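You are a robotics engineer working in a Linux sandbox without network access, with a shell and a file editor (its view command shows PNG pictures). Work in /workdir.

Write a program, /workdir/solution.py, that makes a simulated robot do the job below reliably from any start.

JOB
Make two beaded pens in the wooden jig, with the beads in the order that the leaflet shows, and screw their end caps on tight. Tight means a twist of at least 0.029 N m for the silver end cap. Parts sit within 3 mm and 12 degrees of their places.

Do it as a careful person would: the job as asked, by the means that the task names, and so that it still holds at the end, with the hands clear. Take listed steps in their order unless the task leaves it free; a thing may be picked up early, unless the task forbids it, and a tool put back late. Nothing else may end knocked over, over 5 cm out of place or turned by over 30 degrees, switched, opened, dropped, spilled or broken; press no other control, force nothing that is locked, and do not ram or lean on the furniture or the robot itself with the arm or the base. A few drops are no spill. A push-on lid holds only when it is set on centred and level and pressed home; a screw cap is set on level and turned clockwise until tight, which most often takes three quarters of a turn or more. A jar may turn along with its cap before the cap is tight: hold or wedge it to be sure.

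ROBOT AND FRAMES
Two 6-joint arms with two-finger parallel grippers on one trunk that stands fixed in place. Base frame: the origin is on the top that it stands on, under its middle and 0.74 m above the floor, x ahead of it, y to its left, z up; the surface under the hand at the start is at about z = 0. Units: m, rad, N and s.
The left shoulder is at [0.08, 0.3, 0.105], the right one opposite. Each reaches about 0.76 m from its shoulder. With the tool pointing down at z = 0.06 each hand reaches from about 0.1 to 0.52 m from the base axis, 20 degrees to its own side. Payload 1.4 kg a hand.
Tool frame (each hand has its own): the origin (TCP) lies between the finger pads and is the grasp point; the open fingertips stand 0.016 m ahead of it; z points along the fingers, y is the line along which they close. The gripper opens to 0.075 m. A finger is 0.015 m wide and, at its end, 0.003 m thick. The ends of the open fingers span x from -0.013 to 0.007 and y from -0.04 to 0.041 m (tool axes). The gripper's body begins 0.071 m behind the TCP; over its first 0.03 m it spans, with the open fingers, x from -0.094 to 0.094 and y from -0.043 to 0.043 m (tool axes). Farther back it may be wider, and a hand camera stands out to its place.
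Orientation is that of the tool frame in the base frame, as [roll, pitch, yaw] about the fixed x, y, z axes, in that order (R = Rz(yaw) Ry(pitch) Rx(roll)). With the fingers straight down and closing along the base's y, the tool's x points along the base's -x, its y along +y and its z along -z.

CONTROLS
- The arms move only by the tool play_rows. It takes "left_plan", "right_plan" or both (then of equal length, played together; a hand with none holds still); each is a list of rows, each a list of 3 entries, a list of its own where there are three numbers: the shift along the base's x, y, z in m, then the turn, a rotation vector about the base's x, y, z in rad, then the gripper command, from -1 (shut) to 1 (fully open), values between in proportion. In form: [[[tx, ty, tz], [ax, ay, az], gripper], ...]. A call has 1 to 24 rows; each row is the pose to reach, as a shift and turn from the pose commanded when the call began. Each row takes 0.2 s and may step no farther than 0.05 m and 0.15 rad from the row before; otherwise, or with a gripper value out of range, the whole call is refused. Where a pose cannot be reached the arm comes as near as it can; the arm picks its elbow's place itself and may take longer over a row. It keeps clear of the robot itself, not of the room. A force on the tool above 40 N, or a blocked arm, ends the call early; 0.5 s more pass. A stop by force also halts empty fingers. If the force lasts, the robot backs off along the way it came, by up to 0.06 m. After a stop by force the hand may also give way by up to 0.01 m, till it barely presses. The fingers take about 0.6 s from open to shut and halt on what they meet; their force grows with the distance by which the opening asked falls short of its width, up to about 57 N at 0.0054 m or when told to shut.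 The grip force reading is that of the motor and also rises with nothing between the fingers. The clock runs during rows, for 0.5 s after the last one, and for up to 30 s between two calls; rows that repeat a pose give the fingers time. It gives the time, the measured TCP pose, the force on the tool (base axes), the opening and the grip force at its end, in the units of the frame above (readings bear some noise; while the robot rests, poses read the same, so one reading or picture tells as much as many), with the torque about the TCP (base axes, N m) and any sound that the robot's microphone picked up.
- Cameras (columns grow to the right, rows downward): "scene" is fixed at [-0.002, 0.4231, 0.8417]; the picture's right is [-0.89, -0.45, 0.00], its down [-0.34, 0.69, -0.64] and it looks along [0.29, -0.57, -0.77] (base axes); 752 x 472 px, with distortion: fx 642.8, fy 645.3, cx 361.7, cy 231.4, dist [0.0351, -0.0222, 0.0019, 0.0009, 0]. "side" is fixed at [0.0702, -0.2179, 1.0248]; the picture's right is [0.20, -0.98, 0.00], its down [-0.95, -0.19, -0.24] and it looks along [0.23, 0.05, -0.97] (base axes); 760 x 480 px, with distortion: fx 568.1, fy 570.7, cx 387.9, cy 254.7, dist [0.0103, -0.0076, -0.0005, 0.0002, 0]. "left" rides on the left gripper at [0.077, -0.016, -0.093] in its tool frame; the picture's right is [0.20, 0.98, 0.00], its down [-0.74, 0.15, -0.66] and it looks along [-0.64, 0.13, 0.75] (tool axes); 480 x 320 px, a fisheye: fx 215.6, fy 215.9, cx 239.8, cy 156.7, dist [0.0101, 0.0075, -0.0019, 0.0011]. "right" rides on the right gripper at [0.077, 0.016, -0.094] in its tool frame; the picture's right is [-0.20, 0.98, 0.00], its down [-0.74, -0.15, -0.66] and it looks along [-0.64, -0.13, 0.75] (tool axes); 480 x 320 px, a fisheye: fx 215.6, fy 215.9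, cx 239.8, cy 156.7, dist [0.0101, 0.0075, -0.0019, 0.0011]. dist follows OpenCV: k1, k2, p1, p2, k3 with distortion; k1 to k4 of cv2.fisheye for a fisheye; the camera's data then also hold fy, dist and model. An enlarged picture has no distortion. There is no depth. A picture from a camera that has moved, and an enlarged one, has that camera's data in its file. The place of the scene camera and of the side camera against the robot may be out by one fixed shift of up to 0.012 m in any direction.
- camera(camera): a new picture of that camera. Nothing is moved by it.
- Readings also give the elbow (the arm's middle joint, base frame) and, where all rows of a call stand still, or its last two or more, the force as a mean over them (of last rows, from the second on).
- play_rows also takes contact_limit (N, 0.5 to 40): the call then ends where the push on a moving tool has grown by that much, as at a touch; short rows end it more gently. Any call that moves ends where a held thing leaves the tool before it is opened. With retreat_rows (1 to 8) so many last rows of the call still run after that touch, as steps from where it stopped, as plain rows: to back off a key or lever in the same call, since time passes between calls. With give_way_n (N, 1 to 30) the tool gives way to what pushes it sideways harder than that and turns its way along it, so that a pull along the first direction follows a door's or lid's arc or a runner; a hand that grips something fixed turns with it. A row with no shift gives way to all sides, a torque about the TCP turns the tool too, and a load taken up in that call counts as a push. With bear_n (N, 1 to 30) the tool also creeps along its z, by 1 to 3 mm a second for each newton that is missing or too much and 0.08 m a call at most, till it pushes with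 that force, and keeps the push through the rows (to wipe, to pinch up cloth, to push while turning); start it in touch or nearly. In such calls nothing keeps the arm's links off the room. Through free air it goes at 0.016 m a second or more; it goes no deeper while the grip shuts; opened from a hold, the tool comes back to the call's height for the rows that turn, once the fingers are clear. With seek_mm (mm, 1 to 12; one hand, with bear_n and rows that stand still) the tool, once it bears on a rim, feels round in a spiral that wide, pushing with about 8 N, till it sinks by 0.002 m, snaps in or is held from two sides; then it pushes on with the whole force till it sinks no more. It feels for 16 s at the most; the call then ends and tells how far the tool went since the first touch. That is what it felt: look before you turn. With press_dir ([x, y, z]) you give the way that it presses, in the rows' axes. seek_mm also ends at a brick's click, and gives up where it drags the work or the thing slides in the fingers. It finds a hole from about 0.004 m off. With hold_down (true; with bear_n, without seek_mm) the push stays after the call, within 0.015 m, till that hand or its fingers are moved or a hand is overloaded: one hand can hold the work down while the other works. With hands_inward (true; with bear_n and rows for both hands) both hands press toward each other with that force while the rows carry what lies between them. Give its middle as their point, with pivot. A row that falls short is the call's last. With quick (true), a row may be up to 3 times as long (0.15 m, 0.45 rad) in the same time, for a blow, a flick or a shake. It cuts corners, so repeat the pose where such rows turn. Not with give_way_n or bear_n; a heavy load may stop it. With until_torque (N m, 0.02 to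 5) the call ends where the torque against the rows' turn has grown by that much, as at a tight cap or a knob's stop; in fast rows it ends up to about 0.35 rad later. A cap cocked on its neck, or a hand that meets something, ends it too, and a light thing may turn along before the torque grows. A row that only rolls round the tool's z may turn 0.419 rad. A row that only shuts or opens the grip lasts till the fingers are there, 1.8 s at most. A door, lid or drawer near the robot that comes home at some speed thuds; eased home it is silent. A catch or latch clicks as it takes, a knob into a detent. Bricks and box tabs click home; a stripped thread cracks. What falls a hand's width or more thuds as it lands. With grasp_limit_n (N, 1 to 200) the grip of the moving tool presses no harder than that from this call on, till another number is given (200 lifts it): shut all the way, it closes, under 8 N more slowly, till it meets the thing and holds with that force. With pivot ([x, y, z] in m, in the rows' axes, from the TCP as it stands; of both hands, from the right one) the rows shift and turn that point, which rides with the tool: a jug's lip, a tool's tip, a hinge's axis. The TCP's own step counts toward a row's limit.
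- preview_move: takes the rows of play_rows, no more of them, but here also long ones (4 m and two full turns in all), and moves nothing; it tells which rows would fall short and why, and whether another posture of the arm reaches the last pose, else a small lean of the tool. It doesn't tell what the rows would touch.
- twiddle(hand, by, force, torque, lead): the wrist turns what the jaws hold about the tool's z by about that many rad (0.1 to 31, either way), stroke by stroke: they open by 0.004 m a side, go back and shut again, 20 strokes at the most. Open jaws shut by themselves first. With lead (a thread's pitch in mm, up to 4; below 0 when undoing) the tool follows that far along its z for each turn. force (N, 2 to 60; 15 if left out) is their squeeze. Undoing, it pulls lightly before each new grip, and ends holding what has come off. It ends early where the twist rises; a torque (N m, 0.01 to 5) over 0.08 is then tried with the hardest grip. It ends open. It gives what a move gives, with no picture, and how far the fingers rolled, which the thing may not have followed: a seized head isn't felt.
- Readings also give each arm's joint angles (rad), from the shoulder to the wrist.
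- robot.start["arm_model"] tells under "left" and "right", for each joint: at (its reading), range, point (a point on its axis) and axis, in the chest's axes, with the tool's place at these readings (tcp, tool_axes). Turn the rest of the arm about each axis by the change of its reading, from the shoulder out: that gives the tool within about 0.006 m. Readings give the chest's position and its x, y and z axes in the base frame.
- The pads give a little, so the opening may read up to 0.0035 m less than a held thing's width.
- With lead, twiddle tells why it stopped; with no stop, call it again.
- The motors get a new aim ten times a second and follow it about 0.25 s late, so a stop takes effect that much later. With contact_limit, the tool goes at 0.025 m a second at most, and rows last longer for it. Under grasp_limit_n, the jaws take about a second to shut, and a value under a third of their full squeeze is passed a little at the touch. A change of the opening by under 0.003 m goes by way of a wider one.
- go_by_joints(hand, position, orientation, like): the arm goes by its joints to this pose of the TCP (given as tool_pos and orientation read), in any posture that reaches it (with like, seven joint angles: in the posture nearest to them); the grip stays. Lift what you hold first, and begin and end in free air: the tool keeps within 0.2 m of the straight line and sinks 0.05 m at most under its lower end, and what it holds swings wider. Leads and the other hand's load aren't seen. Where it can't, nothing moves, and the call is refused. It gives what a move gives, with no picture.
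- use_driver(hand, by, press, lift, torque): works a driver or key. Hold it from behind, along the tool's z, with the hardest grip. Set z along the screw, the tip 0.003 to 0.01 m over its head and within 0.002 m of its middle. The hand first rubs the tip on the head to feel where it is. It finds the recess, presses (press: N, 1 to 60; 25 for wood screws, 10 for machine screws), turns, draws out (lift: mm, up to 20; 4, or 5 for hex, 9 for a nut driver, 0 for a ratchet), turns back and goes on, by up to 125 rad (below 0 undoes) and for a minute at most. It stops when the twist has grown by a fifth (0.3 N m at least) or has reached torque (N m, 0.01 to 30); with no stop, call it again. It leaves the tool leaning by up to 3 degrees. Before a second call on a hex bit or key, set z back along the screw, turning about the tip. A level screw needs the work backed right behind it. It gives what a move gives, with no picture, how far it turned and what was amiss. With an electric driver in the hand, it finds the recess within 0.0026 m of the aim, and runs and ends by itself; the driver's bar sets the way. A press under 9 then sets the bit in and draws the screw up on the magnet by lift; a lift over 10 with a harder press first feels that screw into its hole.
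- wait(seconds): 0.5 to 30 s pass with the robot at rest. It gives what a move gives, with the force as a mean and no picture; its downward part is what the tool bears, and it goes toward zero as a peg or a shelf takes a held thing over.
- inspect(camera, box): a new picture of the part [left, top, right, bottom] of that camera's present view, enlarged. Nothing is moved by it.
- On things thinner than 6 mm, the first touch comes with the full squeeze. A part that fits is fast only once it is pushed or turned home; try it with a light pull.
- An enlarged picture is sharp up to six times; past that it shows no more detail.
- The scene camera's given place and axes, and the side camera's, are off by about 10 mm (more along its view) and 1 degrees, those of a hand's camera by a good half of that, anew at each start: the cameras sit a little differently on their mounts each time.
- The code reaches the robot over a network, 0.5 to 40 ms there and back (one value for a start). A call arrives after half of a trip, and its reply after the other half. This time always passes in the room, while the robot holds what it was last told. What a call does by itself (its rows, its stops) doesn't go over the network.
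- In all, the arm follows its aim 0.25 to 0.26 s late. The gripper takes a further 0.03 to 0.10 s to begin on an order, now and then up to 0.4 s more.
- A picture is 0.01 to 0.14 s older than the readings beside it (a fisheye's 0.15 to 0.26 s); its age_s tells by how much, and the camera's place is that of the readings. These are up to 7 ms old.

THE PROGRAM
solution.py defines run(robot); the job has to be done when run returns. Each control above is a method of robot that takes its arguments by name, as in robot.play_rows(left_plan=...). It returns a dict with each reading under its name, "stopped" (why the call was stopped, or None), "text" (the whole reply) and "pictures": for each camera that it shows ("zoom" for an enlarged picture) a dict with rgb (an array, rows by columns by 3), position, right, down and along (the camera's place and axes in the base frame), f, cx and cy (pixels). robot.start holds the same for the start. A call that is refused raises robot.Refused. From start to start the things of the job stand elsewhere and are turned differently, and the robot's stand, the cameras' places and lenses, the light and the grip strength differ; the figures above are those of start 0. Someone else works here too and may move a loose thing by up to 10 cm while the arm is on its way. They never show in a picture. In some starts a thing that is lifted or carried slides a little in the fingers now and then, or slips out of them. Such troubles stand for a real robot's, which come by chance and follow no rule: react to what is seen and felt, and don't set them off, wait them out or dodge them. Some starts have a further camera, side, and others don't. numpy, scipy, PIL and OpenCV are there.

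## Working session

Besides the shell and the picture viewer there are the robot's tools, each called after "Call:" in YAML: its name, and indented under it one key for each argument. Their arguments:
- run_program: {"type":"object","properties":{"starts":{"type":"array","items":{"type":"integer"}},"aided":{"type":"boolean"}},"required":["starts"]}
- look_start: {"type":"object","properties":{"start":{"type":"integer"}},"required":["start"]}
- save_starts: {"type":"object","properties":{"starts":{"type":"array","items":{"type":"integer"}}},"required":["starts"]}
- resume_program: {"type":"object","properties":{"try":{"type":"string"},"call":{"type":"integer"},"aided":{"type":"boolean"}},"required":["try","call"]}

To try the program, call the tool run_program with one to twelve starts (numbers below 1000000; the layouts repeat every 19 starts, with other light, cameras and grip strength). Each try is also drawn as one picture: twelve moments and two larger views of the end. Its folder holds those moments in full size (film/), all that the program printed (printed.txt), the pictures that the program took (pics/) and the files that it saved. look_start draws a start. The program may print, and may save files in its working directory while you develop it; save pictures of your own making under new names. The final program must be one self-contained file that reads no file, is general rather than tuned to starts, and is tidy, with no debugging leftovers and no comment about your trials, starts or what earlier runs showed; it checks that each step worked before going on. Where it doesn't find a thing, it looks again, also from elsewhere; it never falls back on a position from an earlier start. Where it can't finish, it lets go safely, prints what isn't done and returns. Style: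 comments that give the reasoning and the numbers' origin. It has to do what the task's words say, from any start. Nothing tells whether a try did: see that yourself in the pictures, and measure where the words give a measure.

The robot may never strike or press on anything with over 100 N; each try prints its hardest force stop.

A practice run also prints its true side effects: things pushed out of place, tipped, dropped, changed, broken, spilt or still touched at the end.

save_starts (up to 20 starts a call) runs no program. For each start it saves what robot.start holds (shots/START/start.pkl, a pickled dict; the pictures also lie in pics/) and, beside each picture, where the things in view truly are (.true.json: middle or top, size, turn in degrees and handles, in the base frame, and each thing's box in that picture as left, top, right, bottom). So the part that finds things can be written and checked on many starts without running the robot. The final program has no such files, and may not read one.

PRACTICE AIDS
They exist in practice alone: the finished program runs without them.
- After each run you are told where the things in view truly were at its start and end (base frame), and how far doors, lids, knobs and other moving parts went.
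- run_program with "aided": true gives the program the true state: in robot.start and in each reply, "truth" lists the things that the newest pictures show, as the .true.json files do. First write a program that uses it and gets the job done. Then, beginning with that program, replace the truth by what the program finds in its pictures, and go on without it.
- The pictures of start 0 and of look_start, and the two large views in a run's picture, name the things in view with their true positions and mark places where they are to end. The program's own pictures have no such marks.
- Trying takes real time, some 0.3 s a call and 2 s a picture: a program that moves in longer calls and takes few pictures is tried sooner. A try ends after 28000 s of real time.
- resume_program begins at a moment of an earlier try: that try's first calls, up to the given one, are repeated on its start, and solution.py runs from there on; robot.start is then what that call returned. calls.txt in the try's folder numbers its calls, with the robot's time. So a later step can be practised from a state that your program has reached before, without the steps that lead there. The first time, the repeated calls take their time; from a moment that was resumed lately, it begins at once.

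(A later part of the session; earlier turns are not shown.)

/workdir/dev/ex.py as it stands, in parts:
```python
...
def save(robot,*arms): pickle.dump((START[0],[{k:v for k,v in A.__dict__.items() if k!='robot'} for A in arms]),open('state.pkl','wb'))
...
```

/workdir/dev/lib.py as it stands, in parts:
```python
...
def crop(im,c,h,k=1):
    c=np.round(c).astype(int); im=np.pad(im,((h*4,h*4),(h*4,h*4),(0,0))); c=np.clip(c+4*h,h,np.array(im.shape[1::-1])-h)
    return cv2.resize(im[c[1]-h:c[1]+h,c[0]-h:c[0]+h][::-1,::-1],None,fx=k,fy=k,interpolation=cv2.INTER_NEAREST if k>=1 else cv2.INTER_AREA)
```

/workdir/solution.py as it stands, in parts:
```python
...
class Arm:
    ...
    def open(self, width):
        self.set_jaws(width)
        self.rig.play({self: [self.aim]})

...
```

View /workdir/tmp/m.png

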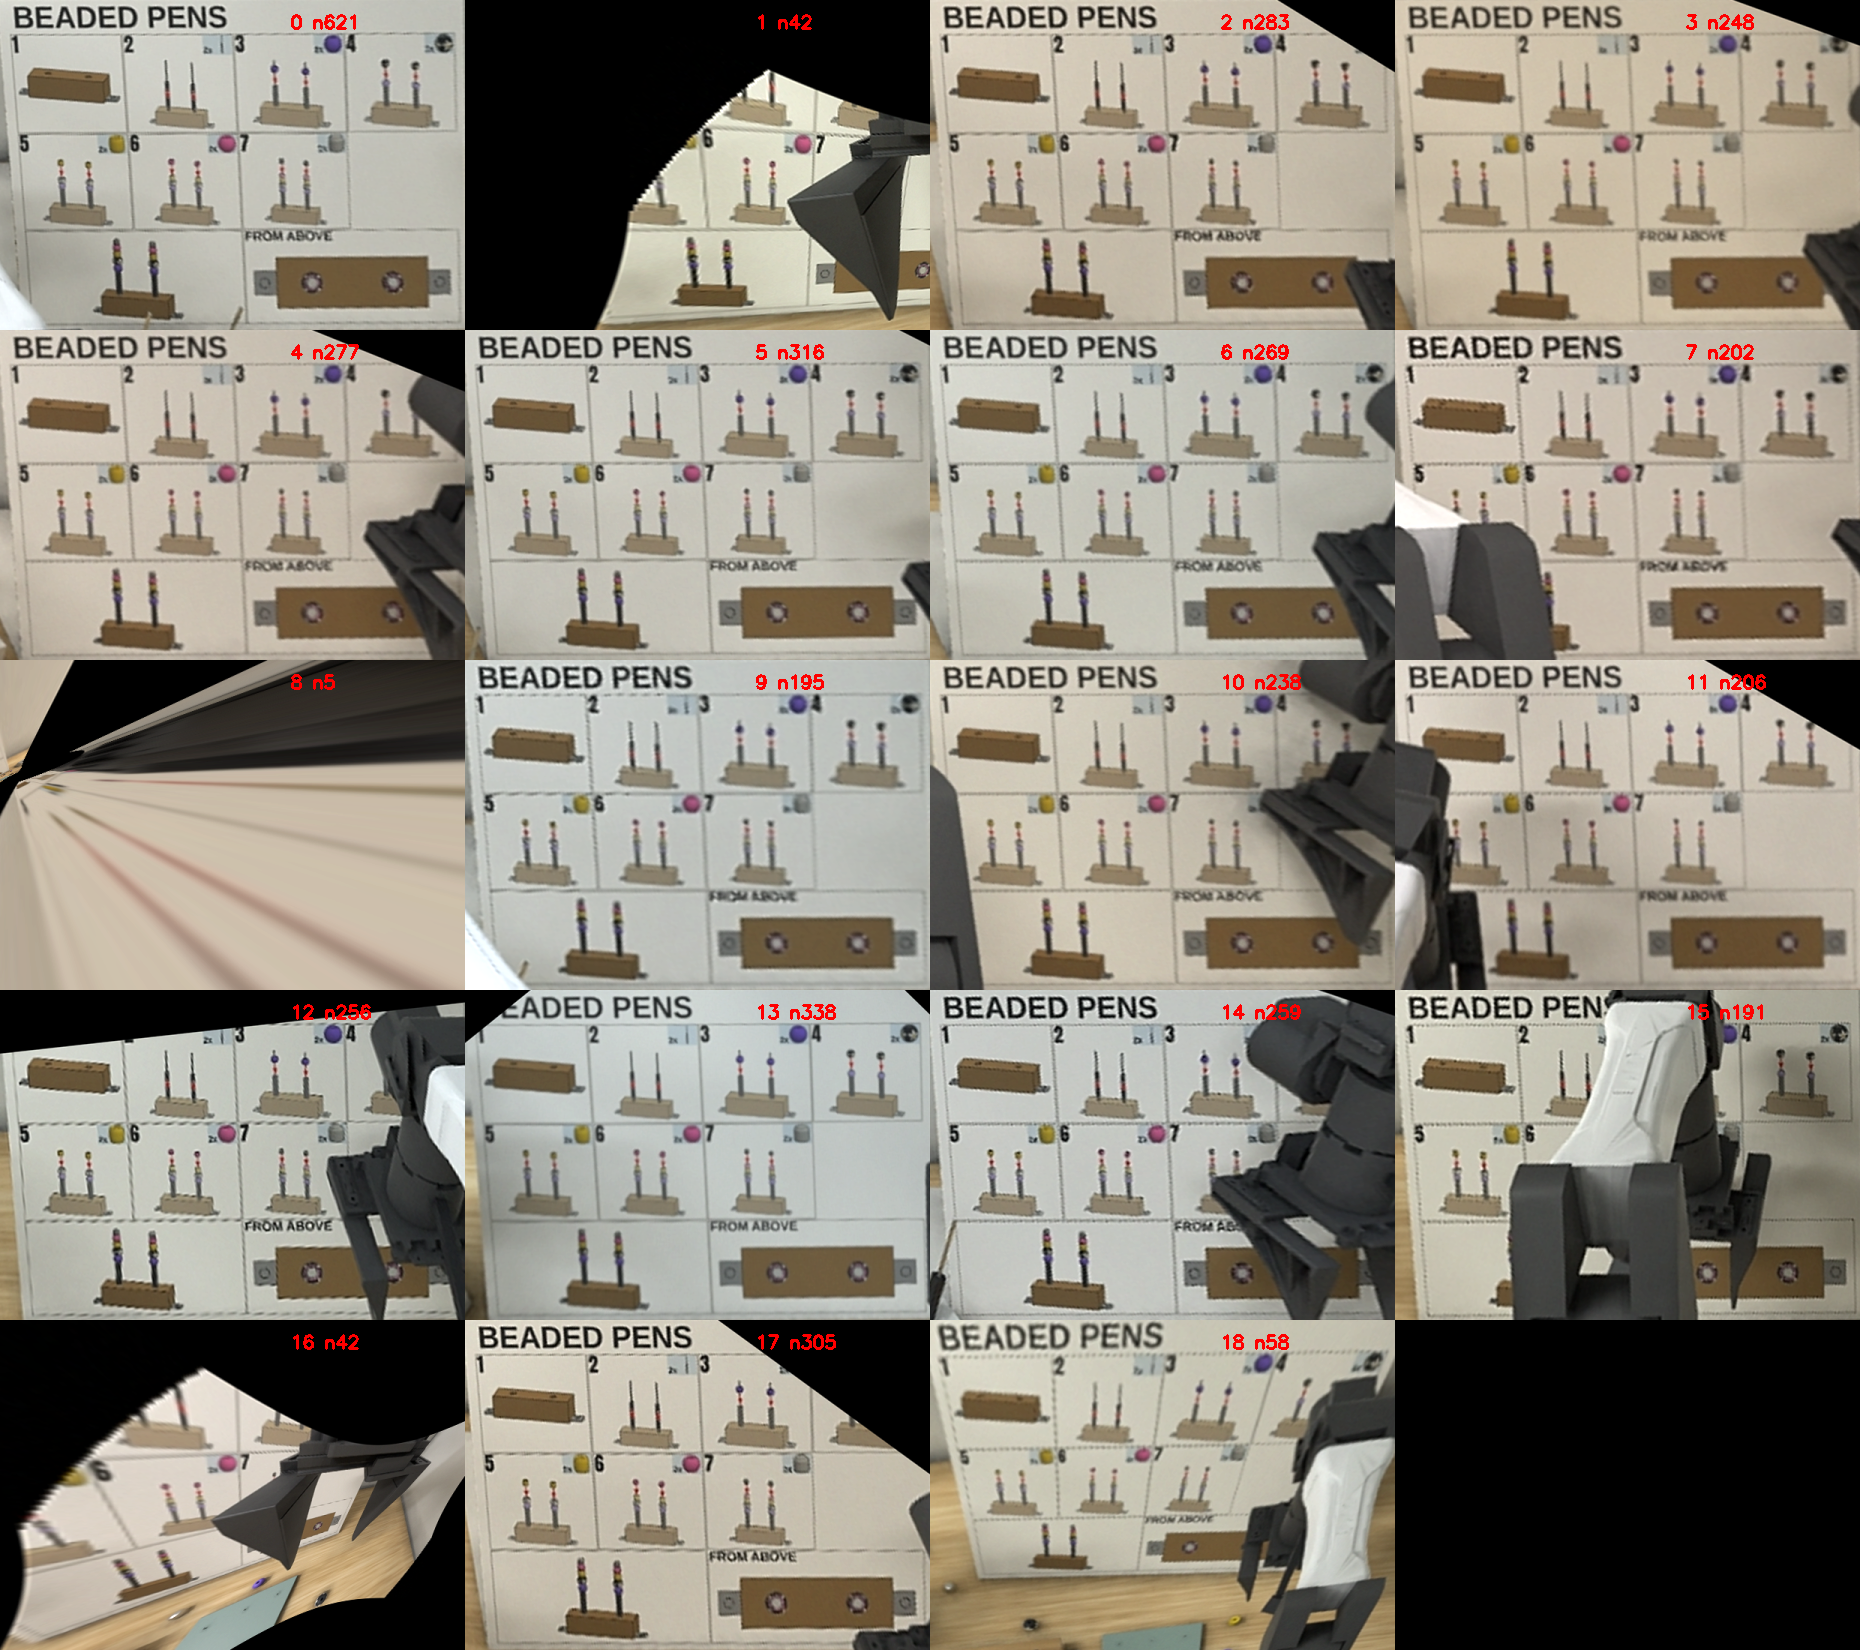

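```bash
cd /workdir && python3 - <<'E'
from PIL import Image
a=Image.open('shots/8/pics/000_scene.png').convert('RGB').crop((0,0,260,380)).rotate(-100,expand=True,resample=Image.BICUBIC)
a=a.resize((a.width*2,a.height*2),Image.LANCZOS)
b=Image.open('shots/8/pics/000_side.png').convert('RGB')
m=Image.new('RGB',(a.width+b.width,max(a.height,b.height)));m.paste(a,(0,0));m.paste(b,(a.width,0));m.save('tmp/m.png')
E
grep -n "^# -----" solution.py
```

```text
36:# ---------------------------------------------------------------- geometry
169:# ---------------------------------------------------------------- pictures
251:# ---------------------------------------------------------------- the arms
524:# ---------------------------------------------------------------- shapes and their outlines
724:# ---------------------------------------------------------------- calibration
894:# ---------------------------------------------------------------- the map of the table
1071:# ---------------------------------------------------------------- keeping clear
1194:# ---------------------------------------------------------------- the things of the job
1293:# ---------------------------------------------------------------- near looks
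1444:# ---------------------------------------------------------------- the survey
1614:# ---------------------------------------------------------------- fitting things together
1802:# ---------------------------------------------------------------- the job
```

View /workdir/tmp/m.png

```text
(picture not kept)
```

```bash
cd /workdir && sed -n 1,345p src/i_job.py
```

```text
# ---------------------------------------------------------------- the job

AROUND = np.radians(np.arange(-180, 180, 10))
TILTS = np.array([-0.6, -0.45, -0.3, -0.1, 0.1, 0.25, 0.35, 0.45, 0.55, 0.66])  # beyond, the hand meets the table
DETOUR = 7          # the cost of setting a part down to take it anew
PINCH = 15          # N: ample for a part of a few grams
HELD_AT = 66 * MM   # a blank is held so far from its point: the fingers then clear the rack and the jig
PITCH = 0.5 * MM    # of the cap's thread
STROKE, STROKE_STEP = 23, np.radians(5)     # the most headings in one stroke at a cap, and the angle between them
PATIENCE = 30       # steps without progress before the job is given up
Pick = namedtuple("Pick", "cost arm posture attitude direct")


class Job:
    """The steps of the job. Each raises Trouble unless it has seen or felt that it worked."""

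    def __init__(self, robot):
        self.rig = Rig(robot)
        self.scene = Scene(self.rig)
        self.space = self.scene.space

    # ---- choosing postures

    def rate(self, arm, stages, attitudes, width, spare=()):
        """The postures at some stages (places of the TCP) for each attitude, and the cost of them all.

        The attitudes may differ from stage to stage.
        """
        attitudes = np.broadcast_to(attitudes, np.shape(stages) + (3,))
        postures, cost = np.zeros(attitudes.shape[:2] + (6,)), np.zeros(attitudes.shape[1])
        for q, places, R in zip(postures, stages, attitudes):
            live = np.flatnonzero(np.isfinite(cost))
            if len(live):
                q[live], reached = arm.postures(places[live], R[live])
                cost[live[~reached]], live = np.inf, live[reached]
            if len(live):
                gap, crowding = self.space.room(arm, q[live], width, spare, beside=TUCKED)
                cost[live] += crowding + 30 * (gap < -1.5 * MM) + np.maximum(1 - arm.leeway(q[live]) / 0.2, 0) ** 2
        return postures.swapaxes(0, 1), cost + arm.dread(postures[0])

    def stations(self, arm, point, target, heights, attitudes, width, spare=()):
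        """Postures that bring a point of the tool down to these heights above the target, and their costs."""
        stages = target + np.outer(heights, UP)[:, None] - attitudes @ point
        q, cost = self.rate(arm, stages, attitudes, width, spare)
        # With the elbow nearly straight, a small step of the tool is a big one of the joints, and it strays.
        return q, cost + contortion(q) + 15 * np.maximum(0.9 - q[:, :, 2].min(1), 0)

    def blank_stations(self, arm, point, axes, hole):
        """The stations for a blank that is held so: leaning above the hole and at its rim, then upright and home."""
        corners = turn(np.outer(self.scene.yaw + np.arange(6) * np.pi / 3, UP))
        attitudes = np.array([corners @ turn(EY * lean) @ axes.T for lean in (LEAN, LEAN, 0)])
        heights = 40 * MM, 0, SEAT + SHOULDER - JIG_SIZE[2]
        return self.stations(arm, point + axes[:, 2] * SHOULDER, hole, heights, attitudes, 0.02)

    def outlooks(self, arm, target, tilts, distances, spare):
        """Postures from which a camera looks at the target: their costs, lines of sight, and points on those."""
        options = np.array(list(itertools.product(AROUND, tilts, distances)))
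        attitudes = np.array([attitude(yaw, tilt) for yaw, tilt, _ in options])
        eyes = target - attitudes @ arm.lens_axes[:, 2] * options[:, 2:]
        posts, cost = self.rate(arm, [eyes - attitudes @ arm.lens], attitudes, OPEN)
        posts = np.r_[posts[cost < 30, 0], [arm.q]]
        cost = np.r_[cost[cost < 30] + 0.4, arm.dread(arm.q)]
        eyes, axes = arm.camera(posts)
        sight = unit(target - eyes)
        lines = target - sight[:, None] * np.arange(0.03, 0.19, 0.008)[:, None]
        cost += 8 * norm(target - eyes) + 30 * ((sight * axes[:, :, 2]).sum(1) < 0.97)
        cost += 3 * np.maximum(1 - self.space.gaps(lines, spare).min(1) / 0.012, 0)
        return posts, cost, sight, lines

    def look_round(self, target, tilts, spare, count, radius=0.028):
        """Enlarged pictures of the target from several sides, by whichever hand gets there best."""
        outlooks = {arm: self.outlooks(arm, target, tilts, (0.18, 0.24), spare) for arm in self.rig.arms}
        for _ in range(count):
            arm = min(outlooks, key=lambda arm: outlooks[arm][1].min())
            posts, cost, sight, _ = outlooks[arm]
            if cost.min() > 30:
                return
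            post, side = posts[cost.argmin()], bearing(sight[cost.argmin()])
            for _, cost, sight, _ in outlooks.values():
                cost += 3 * np.cos(bearing(sight) - side) ** 4
            arm.set_jaws(OPEN)
            self.space.travel(arm, post)
            yield arm.zoom(target, radius)

    def take_posts(self, holder, target, stations, costs):
        """Bring the load to the best station, and the other hand to where its camera sees it from another side."""
        watcher = self.rig.other(holder)
        posts, cost, sight, lines = self.outlooks(watcher, target, (0.2, 0.45, 0.7), (0.19, 0.23, 0.28),
                                                  self.scene.pens_at(target))
        cost += 3 * np.maximum(-sight[:, 2] - 0.5, 0)
        # Straight behind the target, the other pen would muddle the outlines.
        cost += 2 * (np.abs(wrap(bearing(sight) - bearing(np.mean(self.scene.holes, 0) - target))) < 0.25)
        options = []
        for index in np.argsort(costs)[:min(8, (costs < 30).sum())]:
            station = stations[index]
            gap, crowding = np.swapaxes([self.space.room(watcher, posts, OPEN, beside=q) for q in station], 0, 1)
            centres, radii = balls(holder, station[1], holder.width)
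            hidden = gaps_between(lines, centres[0], radii).min(1)
            # From ahead and aside the fingers hide least, and the two views still cross well.
            apart = np.abs(wrap(bearing(sight) - bearing(target - holder.camera(station[1])[0])))
            total = costs[index] + cost + crowding.max(0) + 30 * (gap.min(0) < 4 * MM) + ((apart - 2.05) / 0.5) ** 2 \
                + 3 * np.maximum(1 - hidden / 0.004, 0)
            options.append((total.min(), station, posts[total.argmin()]))
        total, station, post = cheapest(options, 30, Trouble("no posture serves both hands at the jig"))
        log("posts", holder.side, total, np.sort(costs)[0], station[:, 2] / 1000)
        self.space.travel(holder, *station)
        if np.any(post != watcher.q):
            watcher.set_jaws(OPEN)
            self.space.travel(watcher, post, others_yield=False)
        return [holder, watcher]

    def come_down(self, arm, centre, R, pad, width):
        """Bring a point between the open fingers to the middle of a thing of this width that lies on the table."""
        arm.line(centre + 0.012 * UP, R, pad)
        arm.nudge(pad, centre + 0.012 * UP, 1.2 * MM, 3 * MM, tries=3)
        # Aiming a little low lets the fingertips rest on the table, which sets their height better than the joints can.
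        arm.line(centre - 2.5 * MM * UP, R, pad, pace=6 * MM)
        if abs(R[2, 1]) > 0.1:
            # When the hand leans sideways, the lower finger holds it up till that finger has come in.
            arm.open(width + 5 * MM)
            arm.line(centre - 2.5 * MM * UP, R, pad)
        log("down", arm.pose()[0] + arm.pose()[1] @ pad - centre)

    def let_go(self, grip, width):
        grip.arm.open(width)
        grip.arm.grip = None

    # ---- blanks

    def fetch_blank(self):
        """Draw a blank out of the rack, or out of the jig where it does not sit right."""
        scene, options = self.scene, []
        if not scene.blanks:
            scene.rejected.clear()
            raise Lost("no blank is to be seen")
        if any(pen.lies for pen in scene.blanks):
            return self.lift_blank(scene.blanks[-1])
        # The tool leans far enough for the rod to pass the gripper's body.
        for arm, tilt in itertools.product(self.rig.arms, (0.82, 0.95)):
            R = attitude(0, tilt)
            onward = self.blank_stations(arm, 4 * MM * UP - R[2] * HELD_AT, R.T, scene.holes[scene.next_hole(arm)])[1]
            for pen in scene.blanks:
                # The pads have to meet two flats; if they are a little off, the blank turns to suit them.
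                poses = np.array(list(itertools.product(np.arange(6) * np.pi / 3, (-0.17, 0, 0.17))))
                attitudes = np.array([attitude(bearing(pen.axes[:, 0]) + yaw, tilt) for yaw in poses.sum(1)])
                places = pen.along(HELD_AT) - attitudes[:, :, 2] * 4 * MM
                stages = [places - attitudes[:, :, 2] * 0.055, places, places + 0.055 * UP]
                q, cost = self.rate(arm, stages, attitudes, 0.036, [pen])
                cost += 3 * np.abs(poses[:, 1]) + tilt + onward.min()
                options.append((cost.min(), arm, pen, q[cost.argmin()], attitudes[cost.argmin()]))
        cost, arm, pen, q, R = cheapest(options, 40, Lost("no blank is within reach"))
        arm.set_jaws(0.036)
        self.space.travel(arm, *q)
        foot = RACK_SIZE[2] - SEAT
        middle = (foot + BARREL_TOP) / 2
        view = arm.zoom(pen.along(middle), 0.045)
        found, share = range_by_size(view, lambda at: pen.barrel(view, at, middle, foot, (True, True)),
                                     pen.along(middle), 0.015, 0.1, swing=0.06, dark=True)
        log("blank", arm.side, cost, share, found - pen.along(middle))
        if share < 0.5:
            raise Lost("the blank is not where it was seen")
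        pen.point = found - UP * middle
        place = pen.along(HELD_AT) - R[:, 2] * 4 * MM
        arm.line(place, R)
        arm.nudge(np.zeros(3), place, 1.0 * MM, 2 * MM, tries=3)
        self.take_blank(arm, pen, -0.055 * R[:, 2])

    def take_blank(self, arm, pen, way_back, fit=True):
        """Shut the fingers on a blank, which is 11 mm across its flats and 12.5 across its corners, and lift it."""
        arm.shut(40)
        log("width", arm.width)
        if not 8.5 * MM < arm.width < 13 * MM:
            arm.open(0.036)
            arm.shift(way_back)
            raise Lost("the fingers missed the blank")
        p, R = arm.pose()
        point, axis = (R @ (v @ R * [1, 0, 1]) for v in (pen.point - p, pen.axes[:, 2]))
        corner = turn(axis * np.pi / 6 * (pen.lies and arm.width > BY_CORNERS)) @ np.cross(R[:, 1], axis)
        arm.grip = Grip(arm, None, p + point, frame_about(axis, corner), 4 * fit)
        self.scene.blanks.remove(pen)
        self.scene.update()
        arm.shift(0.06 * UP, pace=8 * MM)

    def examine_blank(self, pen):
        """Tell from three sides how a fallen blank lies, and at which end of its barrel the rod is."""
        self.scene.rejected.append(copy.copy(pen))      # till it is borne out
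        views = list(self.look_round(pen.centre, (-0.5, -0.3), [pen], 3, 0.1))
        barrel = Track(lambda view, at: pen.barrel(view, at, BARREL_MIDDLE, SHOULDER, (True, True)),
                       rise=1.0, grow=0.15, swing=0.25, dark=True)
        for reach in (0.025, 6 * MM):
            barrel.find(views, pen.centre, reach)
            log("lying", *[fit.share for fit in barrel.fits])
            views = [view for view, fit in zip(views, barrel.fits) if fit.share > 0.45]
            if len(views) < 2:
                raise Lost("the blank is not where it was seen")
            middle = barrel.find(views, pen.centre, reach)
            pen.lay(middle, barrel.axis(views, middle, pen.axes[:, 2]))
        rod = Track(lambda view, tip: rod_outline(view, tip, unit(tip - pen.centre), 0.06), rise=1.0, swing=0.05)
        shares = []
        for axis in (pen.axes[:, 2], -pen.axes[:, 2]):
            rod.strays = dict(barrel.strays)
            rod.find(views, pen.centre + axis * (PEN_LENGTH - BARREL_MIDDLE), 3 * MM)
            shares.append((np.mean([fit.share for fit in rod.fits]), axis))
        log("lies", pen.centre, pen.axes[:, 2], shares[0][0], shares[1][0])
        share, axis = max(shares, key=lambda share: share[0])
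        if share < 0.4:
            raise Lost("what looked like a blank has no rod")
        self.scene.rejected.pop()
        pen.lay(pen.centre, axis)
        # The cameras misjudge its height by up to 8 mm, but one end or the other rests on something.
        ends = pen.along(SHOULDER), pen.along(BARREL_TOP)
        pen.point[2] += max([self.scene.floor(end) + FLAT - end[2] for end in ends] + [-5 * MM])

    def lift_blank(self, pen):
        """Pick up a fallen blank, if possible as from the rack: with the tool leaning toward its point."""
        self.examine_blank(pen)
        scene, axis, place, picks = self.scene, pen.axes[:, 2], pen.along(HELD_AT), []
        poses = itertools.product((0, np.pi), np.arange(-0.66, 0.7, 0.06))
        attitudes = np.array([attitude(bearing(axis) + yaw, tilt) for yaw, tilt in poses])
        places = place - np.einsum("nij,nj->ni", attitudes, pad_point(attitudes, FLAT))
        for arm in self.rig.arms:
            postures, costs = self.rate(arm, [places + 0.055 * UP, places + 4 * MM * UP], attitudes, 0.028, [pen])
            for cost, q, R in zip(costs, postures, attitudes):
                axes, onward = frame_about(axis @ R, EY), np.inf
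                lean = np.arctan2(-axes[0, 2], -axes[2, 2])
                if 0.8 < lean < 1.15 and cost < 60:
                    point, hole = pad_point(R, FLAT) - axes[:, 2] * HELD_AT, scene.holes[scene.next_hole(arm)]
                    onward = self.blank_stations(arm, point, axes, hole)[1].min() + 15 * max(lean - 0.95, 0)
                picks.append(Pick(cost + min(onward, 2 * DETOUR), arm, q, R, onward < 2 * DETOUR))
        cost, arm, q, R, direct = cheapest(allowed(picks), 60, Lost("the fallen blank is out of reach"))
        log("lift", arm.side, cost, np.arcsin(-R[2, 0]), direct)
        arm.set_jaws(0.028)
        self.space.travel(arm, *q)
        self.come_down(arm, place, R, pad_point(R, FLAT), 2 * BARREL)
        self.take_blank(arm, pen, 0.05 * UP, direct)

    def seat_blank(self, grip):
        """Put a blank into a free hole of the jig."""
        scene, arm = self.scene, grip.arm
        index = scene.next_hole(arm)
        hole = scene.holes[index]
        grip.tries -= 1
        arms = self.take_posts(arm, hole, *self.blank_stations(arm, grip.point, grip.axes, hole))
        station, seating = arm.q, Seating(arms, grip, hole, scene.yaw)
        try:
            seating.work_in()
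        except Lost:
            pass        # it may have dropped into the hole
        except Trouble:
            arm.barred.append(station)
            arm.shift((seating.hole[2] + 0.04 - seating.shoulder()[2]) * UP, pace=4 * MM)
            raise
        pen = Pen(seating.hole - (JIG_SIZE[2] - SEAT) * UP, bearing(seating.axes[:, 0]))
        self.leave_blank(grip, pen, arms)
        scene.pens[index] = pen
        scene.update()

    def leave_blank(self, grip, pen, arms):
        """Let go of a blank in the jig and see how high it stands; if it is proud, push it down."""
        arm, R = grip.arm, grip.arm.pose()[1]
        place = pen.point - R @ grip.point
        top = Track(lambda view, at: pen.barrel(view, at, BARREL_TOP, 0.045, (False, True)),
                    grow=0.04, swing=0.06, dark=True)
        for _ in range(3):
            self.let_go(grip, 0.036)
            arm.shift(-0.06 * R[:, 2])
            found = top.find([a.zoom(pen.along(0.065), 0.036) for a in arms], pen.along(BARREL_TOP), 0.018)
            proud = found[2] - pen.along(BARREL_TOP)[2]
            log("seated", top.share, found - pen.along(BARREL_TOP))
            if max(fit.share for fit in top.fits) < 0.5:
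                raise Lost("the blank did not stay in the jig")
            if top.share < 0.5 or proud < 3 * MM:
                break
            arm.line(place + proud * UP, R)
            arm.shut(40)
            arm.line(place - 2 * MM * UP, R, pace=3 * MM)
        if top.share > 0.5:
            pen.axes = frame_about(found - pen.point, pen.axes[:, 0])

    # ---- beads and caps

    def plan_pick(self, part, pen):
        """The best hand and attitude for a part, and whether it can go to the pen as it is held then."""
        yaws = AROUND
        if abs(part.axis[2]) < 0.99:
            # The pads have to meet the round side of a part that lies.
            yaws = bearing(part.axis) + np.add.outer([0, np.pi], [-0.15, 0, 0.15]).ravel()
        picks = allowed(self.picks(part, pen, TILTS, yaws, [0.0]))
        if not picks or picks[0].cost > 20:
            # Leaning sideways too, a hand gets some centimetres farther out and nearer in.
            picks += allowed(self.picks(part, None, (-0.6, -0.3, 0.1, 0.6, 0.66, 0.72), yaws, np.arange(-4, 5) * 0.17))
        return min(picks, key=lambda pick: pick.cost, default=None)

    def picks(self, part, pen, tilts, yaws, banks):
        """All ways for either hand to take a part in these attitudes, with the cost of getting it onto the pen."""
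        kind, options = part.kind, []
        poses = np.array([(yaw, tilt, bank) for tilt in tilts for yaw in yaws for bank in banks])
        attitudes = np.array([attitude(*pose) for pose in poses])
        offsets = np.einsum("nij,nj->ni", attitudes, pad_point(attitudes, part.rest(), kind.radius))
        places = part.centre - offsets
        for arm in self.rig.arms:
            q, cost = self.rate(arm, [places + 0.055 * UP, places + 3 * MM * UP], attitudes, opening(kind), [part])
            cost += contortion(q) + 6 * np.abs(attitudes[:, 2, 1])
            cost += 4 * np.maximum(arm.chain.low[2] + 0.3 - q[:, 0, 2], 0)
            cost += sum(6 * (norm(turn_of(attitudes @ R.T)) < 0.3) for R in part.failed)
            onward = np.full(len(poses), DETOUR, float)
            if part.axis is not UP:
                lean = np.abs(upright_tilt(kind, part.axis @ attitudes))
                cost += 8 * np.maximum(lean - TILTS[-1], 0) + 20 * (part.axis @ attitudes)[:, 1] ** 2
            elif pen:
                onward = np.repeat([self.onward(arm, pen, kind, tilt) for tilt in tilts], len(yaws))
            options += map(Pick, cost + onward, [arm] * len(q), q, attitudes, onward < DETOUR)
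        return options

    def onward(self, arm, pen, kind, tilt):
        """The cost of taking a part that is held at this tilt to a pen, where three headings have to serve."""
        if tilt < 0.15:
            return DETOUR       # the gripper's body would hide the rod
        attitudes = np.array([attitude(yaw, tilt) for yaw in AROUND])
        mouth = pad_point(attitudes[0], kind.height / 2, kind.radius) - attitudes[0, 2] * kind.height / 2
        costs = self.stations(arm, mouth, pen.along(PEN_LENGTH), [28 * MM], attitudes, 2 * kind.radius, [pen])[1]
        return min(np.sort(costs)[2] / 2 + 2 * abs(tilt - 0.5) + 3 * (arm is pen.balked), DETOUR)

    def examine(self, part):
        """Tell how a part lies, from steep views of three sides."""
        kind, sightings = part.kind, []
        for view in self.look_round(part.centre, (-0.35, -0.1, 0.15), [part], 3):
            seen, share = spot_part(view, kind, part.centre, UP, 14 * MM)
            if share > 0.2 and has_colour(view, kind, seen):
                sightings.append((view, seen))
            elif not sightings:
                break
        part.axis, part.examined = likely_axis(sightings, kind), True
        found = [(view, *spot_part(view, kind, seen, part.axis, 3 * MM)) for view, seen in sightings]
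        log("examined", part.axis, *[share for _, _, share in found])
        if max([share for _, _, share in found], default=0) < 0.5:
            self.scene.rejected.append(part)
            raise Lost(f"the {kind.name} is not where it was seen")
        height = self.scene.floor(part.centre) + part.rest()
        part.centre = np.median([view.on_plane(view.project(seen), height) for view, seen, _ in found], 0)

    def look_at(self, arm, part, R):
        """Where a part is for the hand just above it; None if it is not seen to lie as was thought.
```

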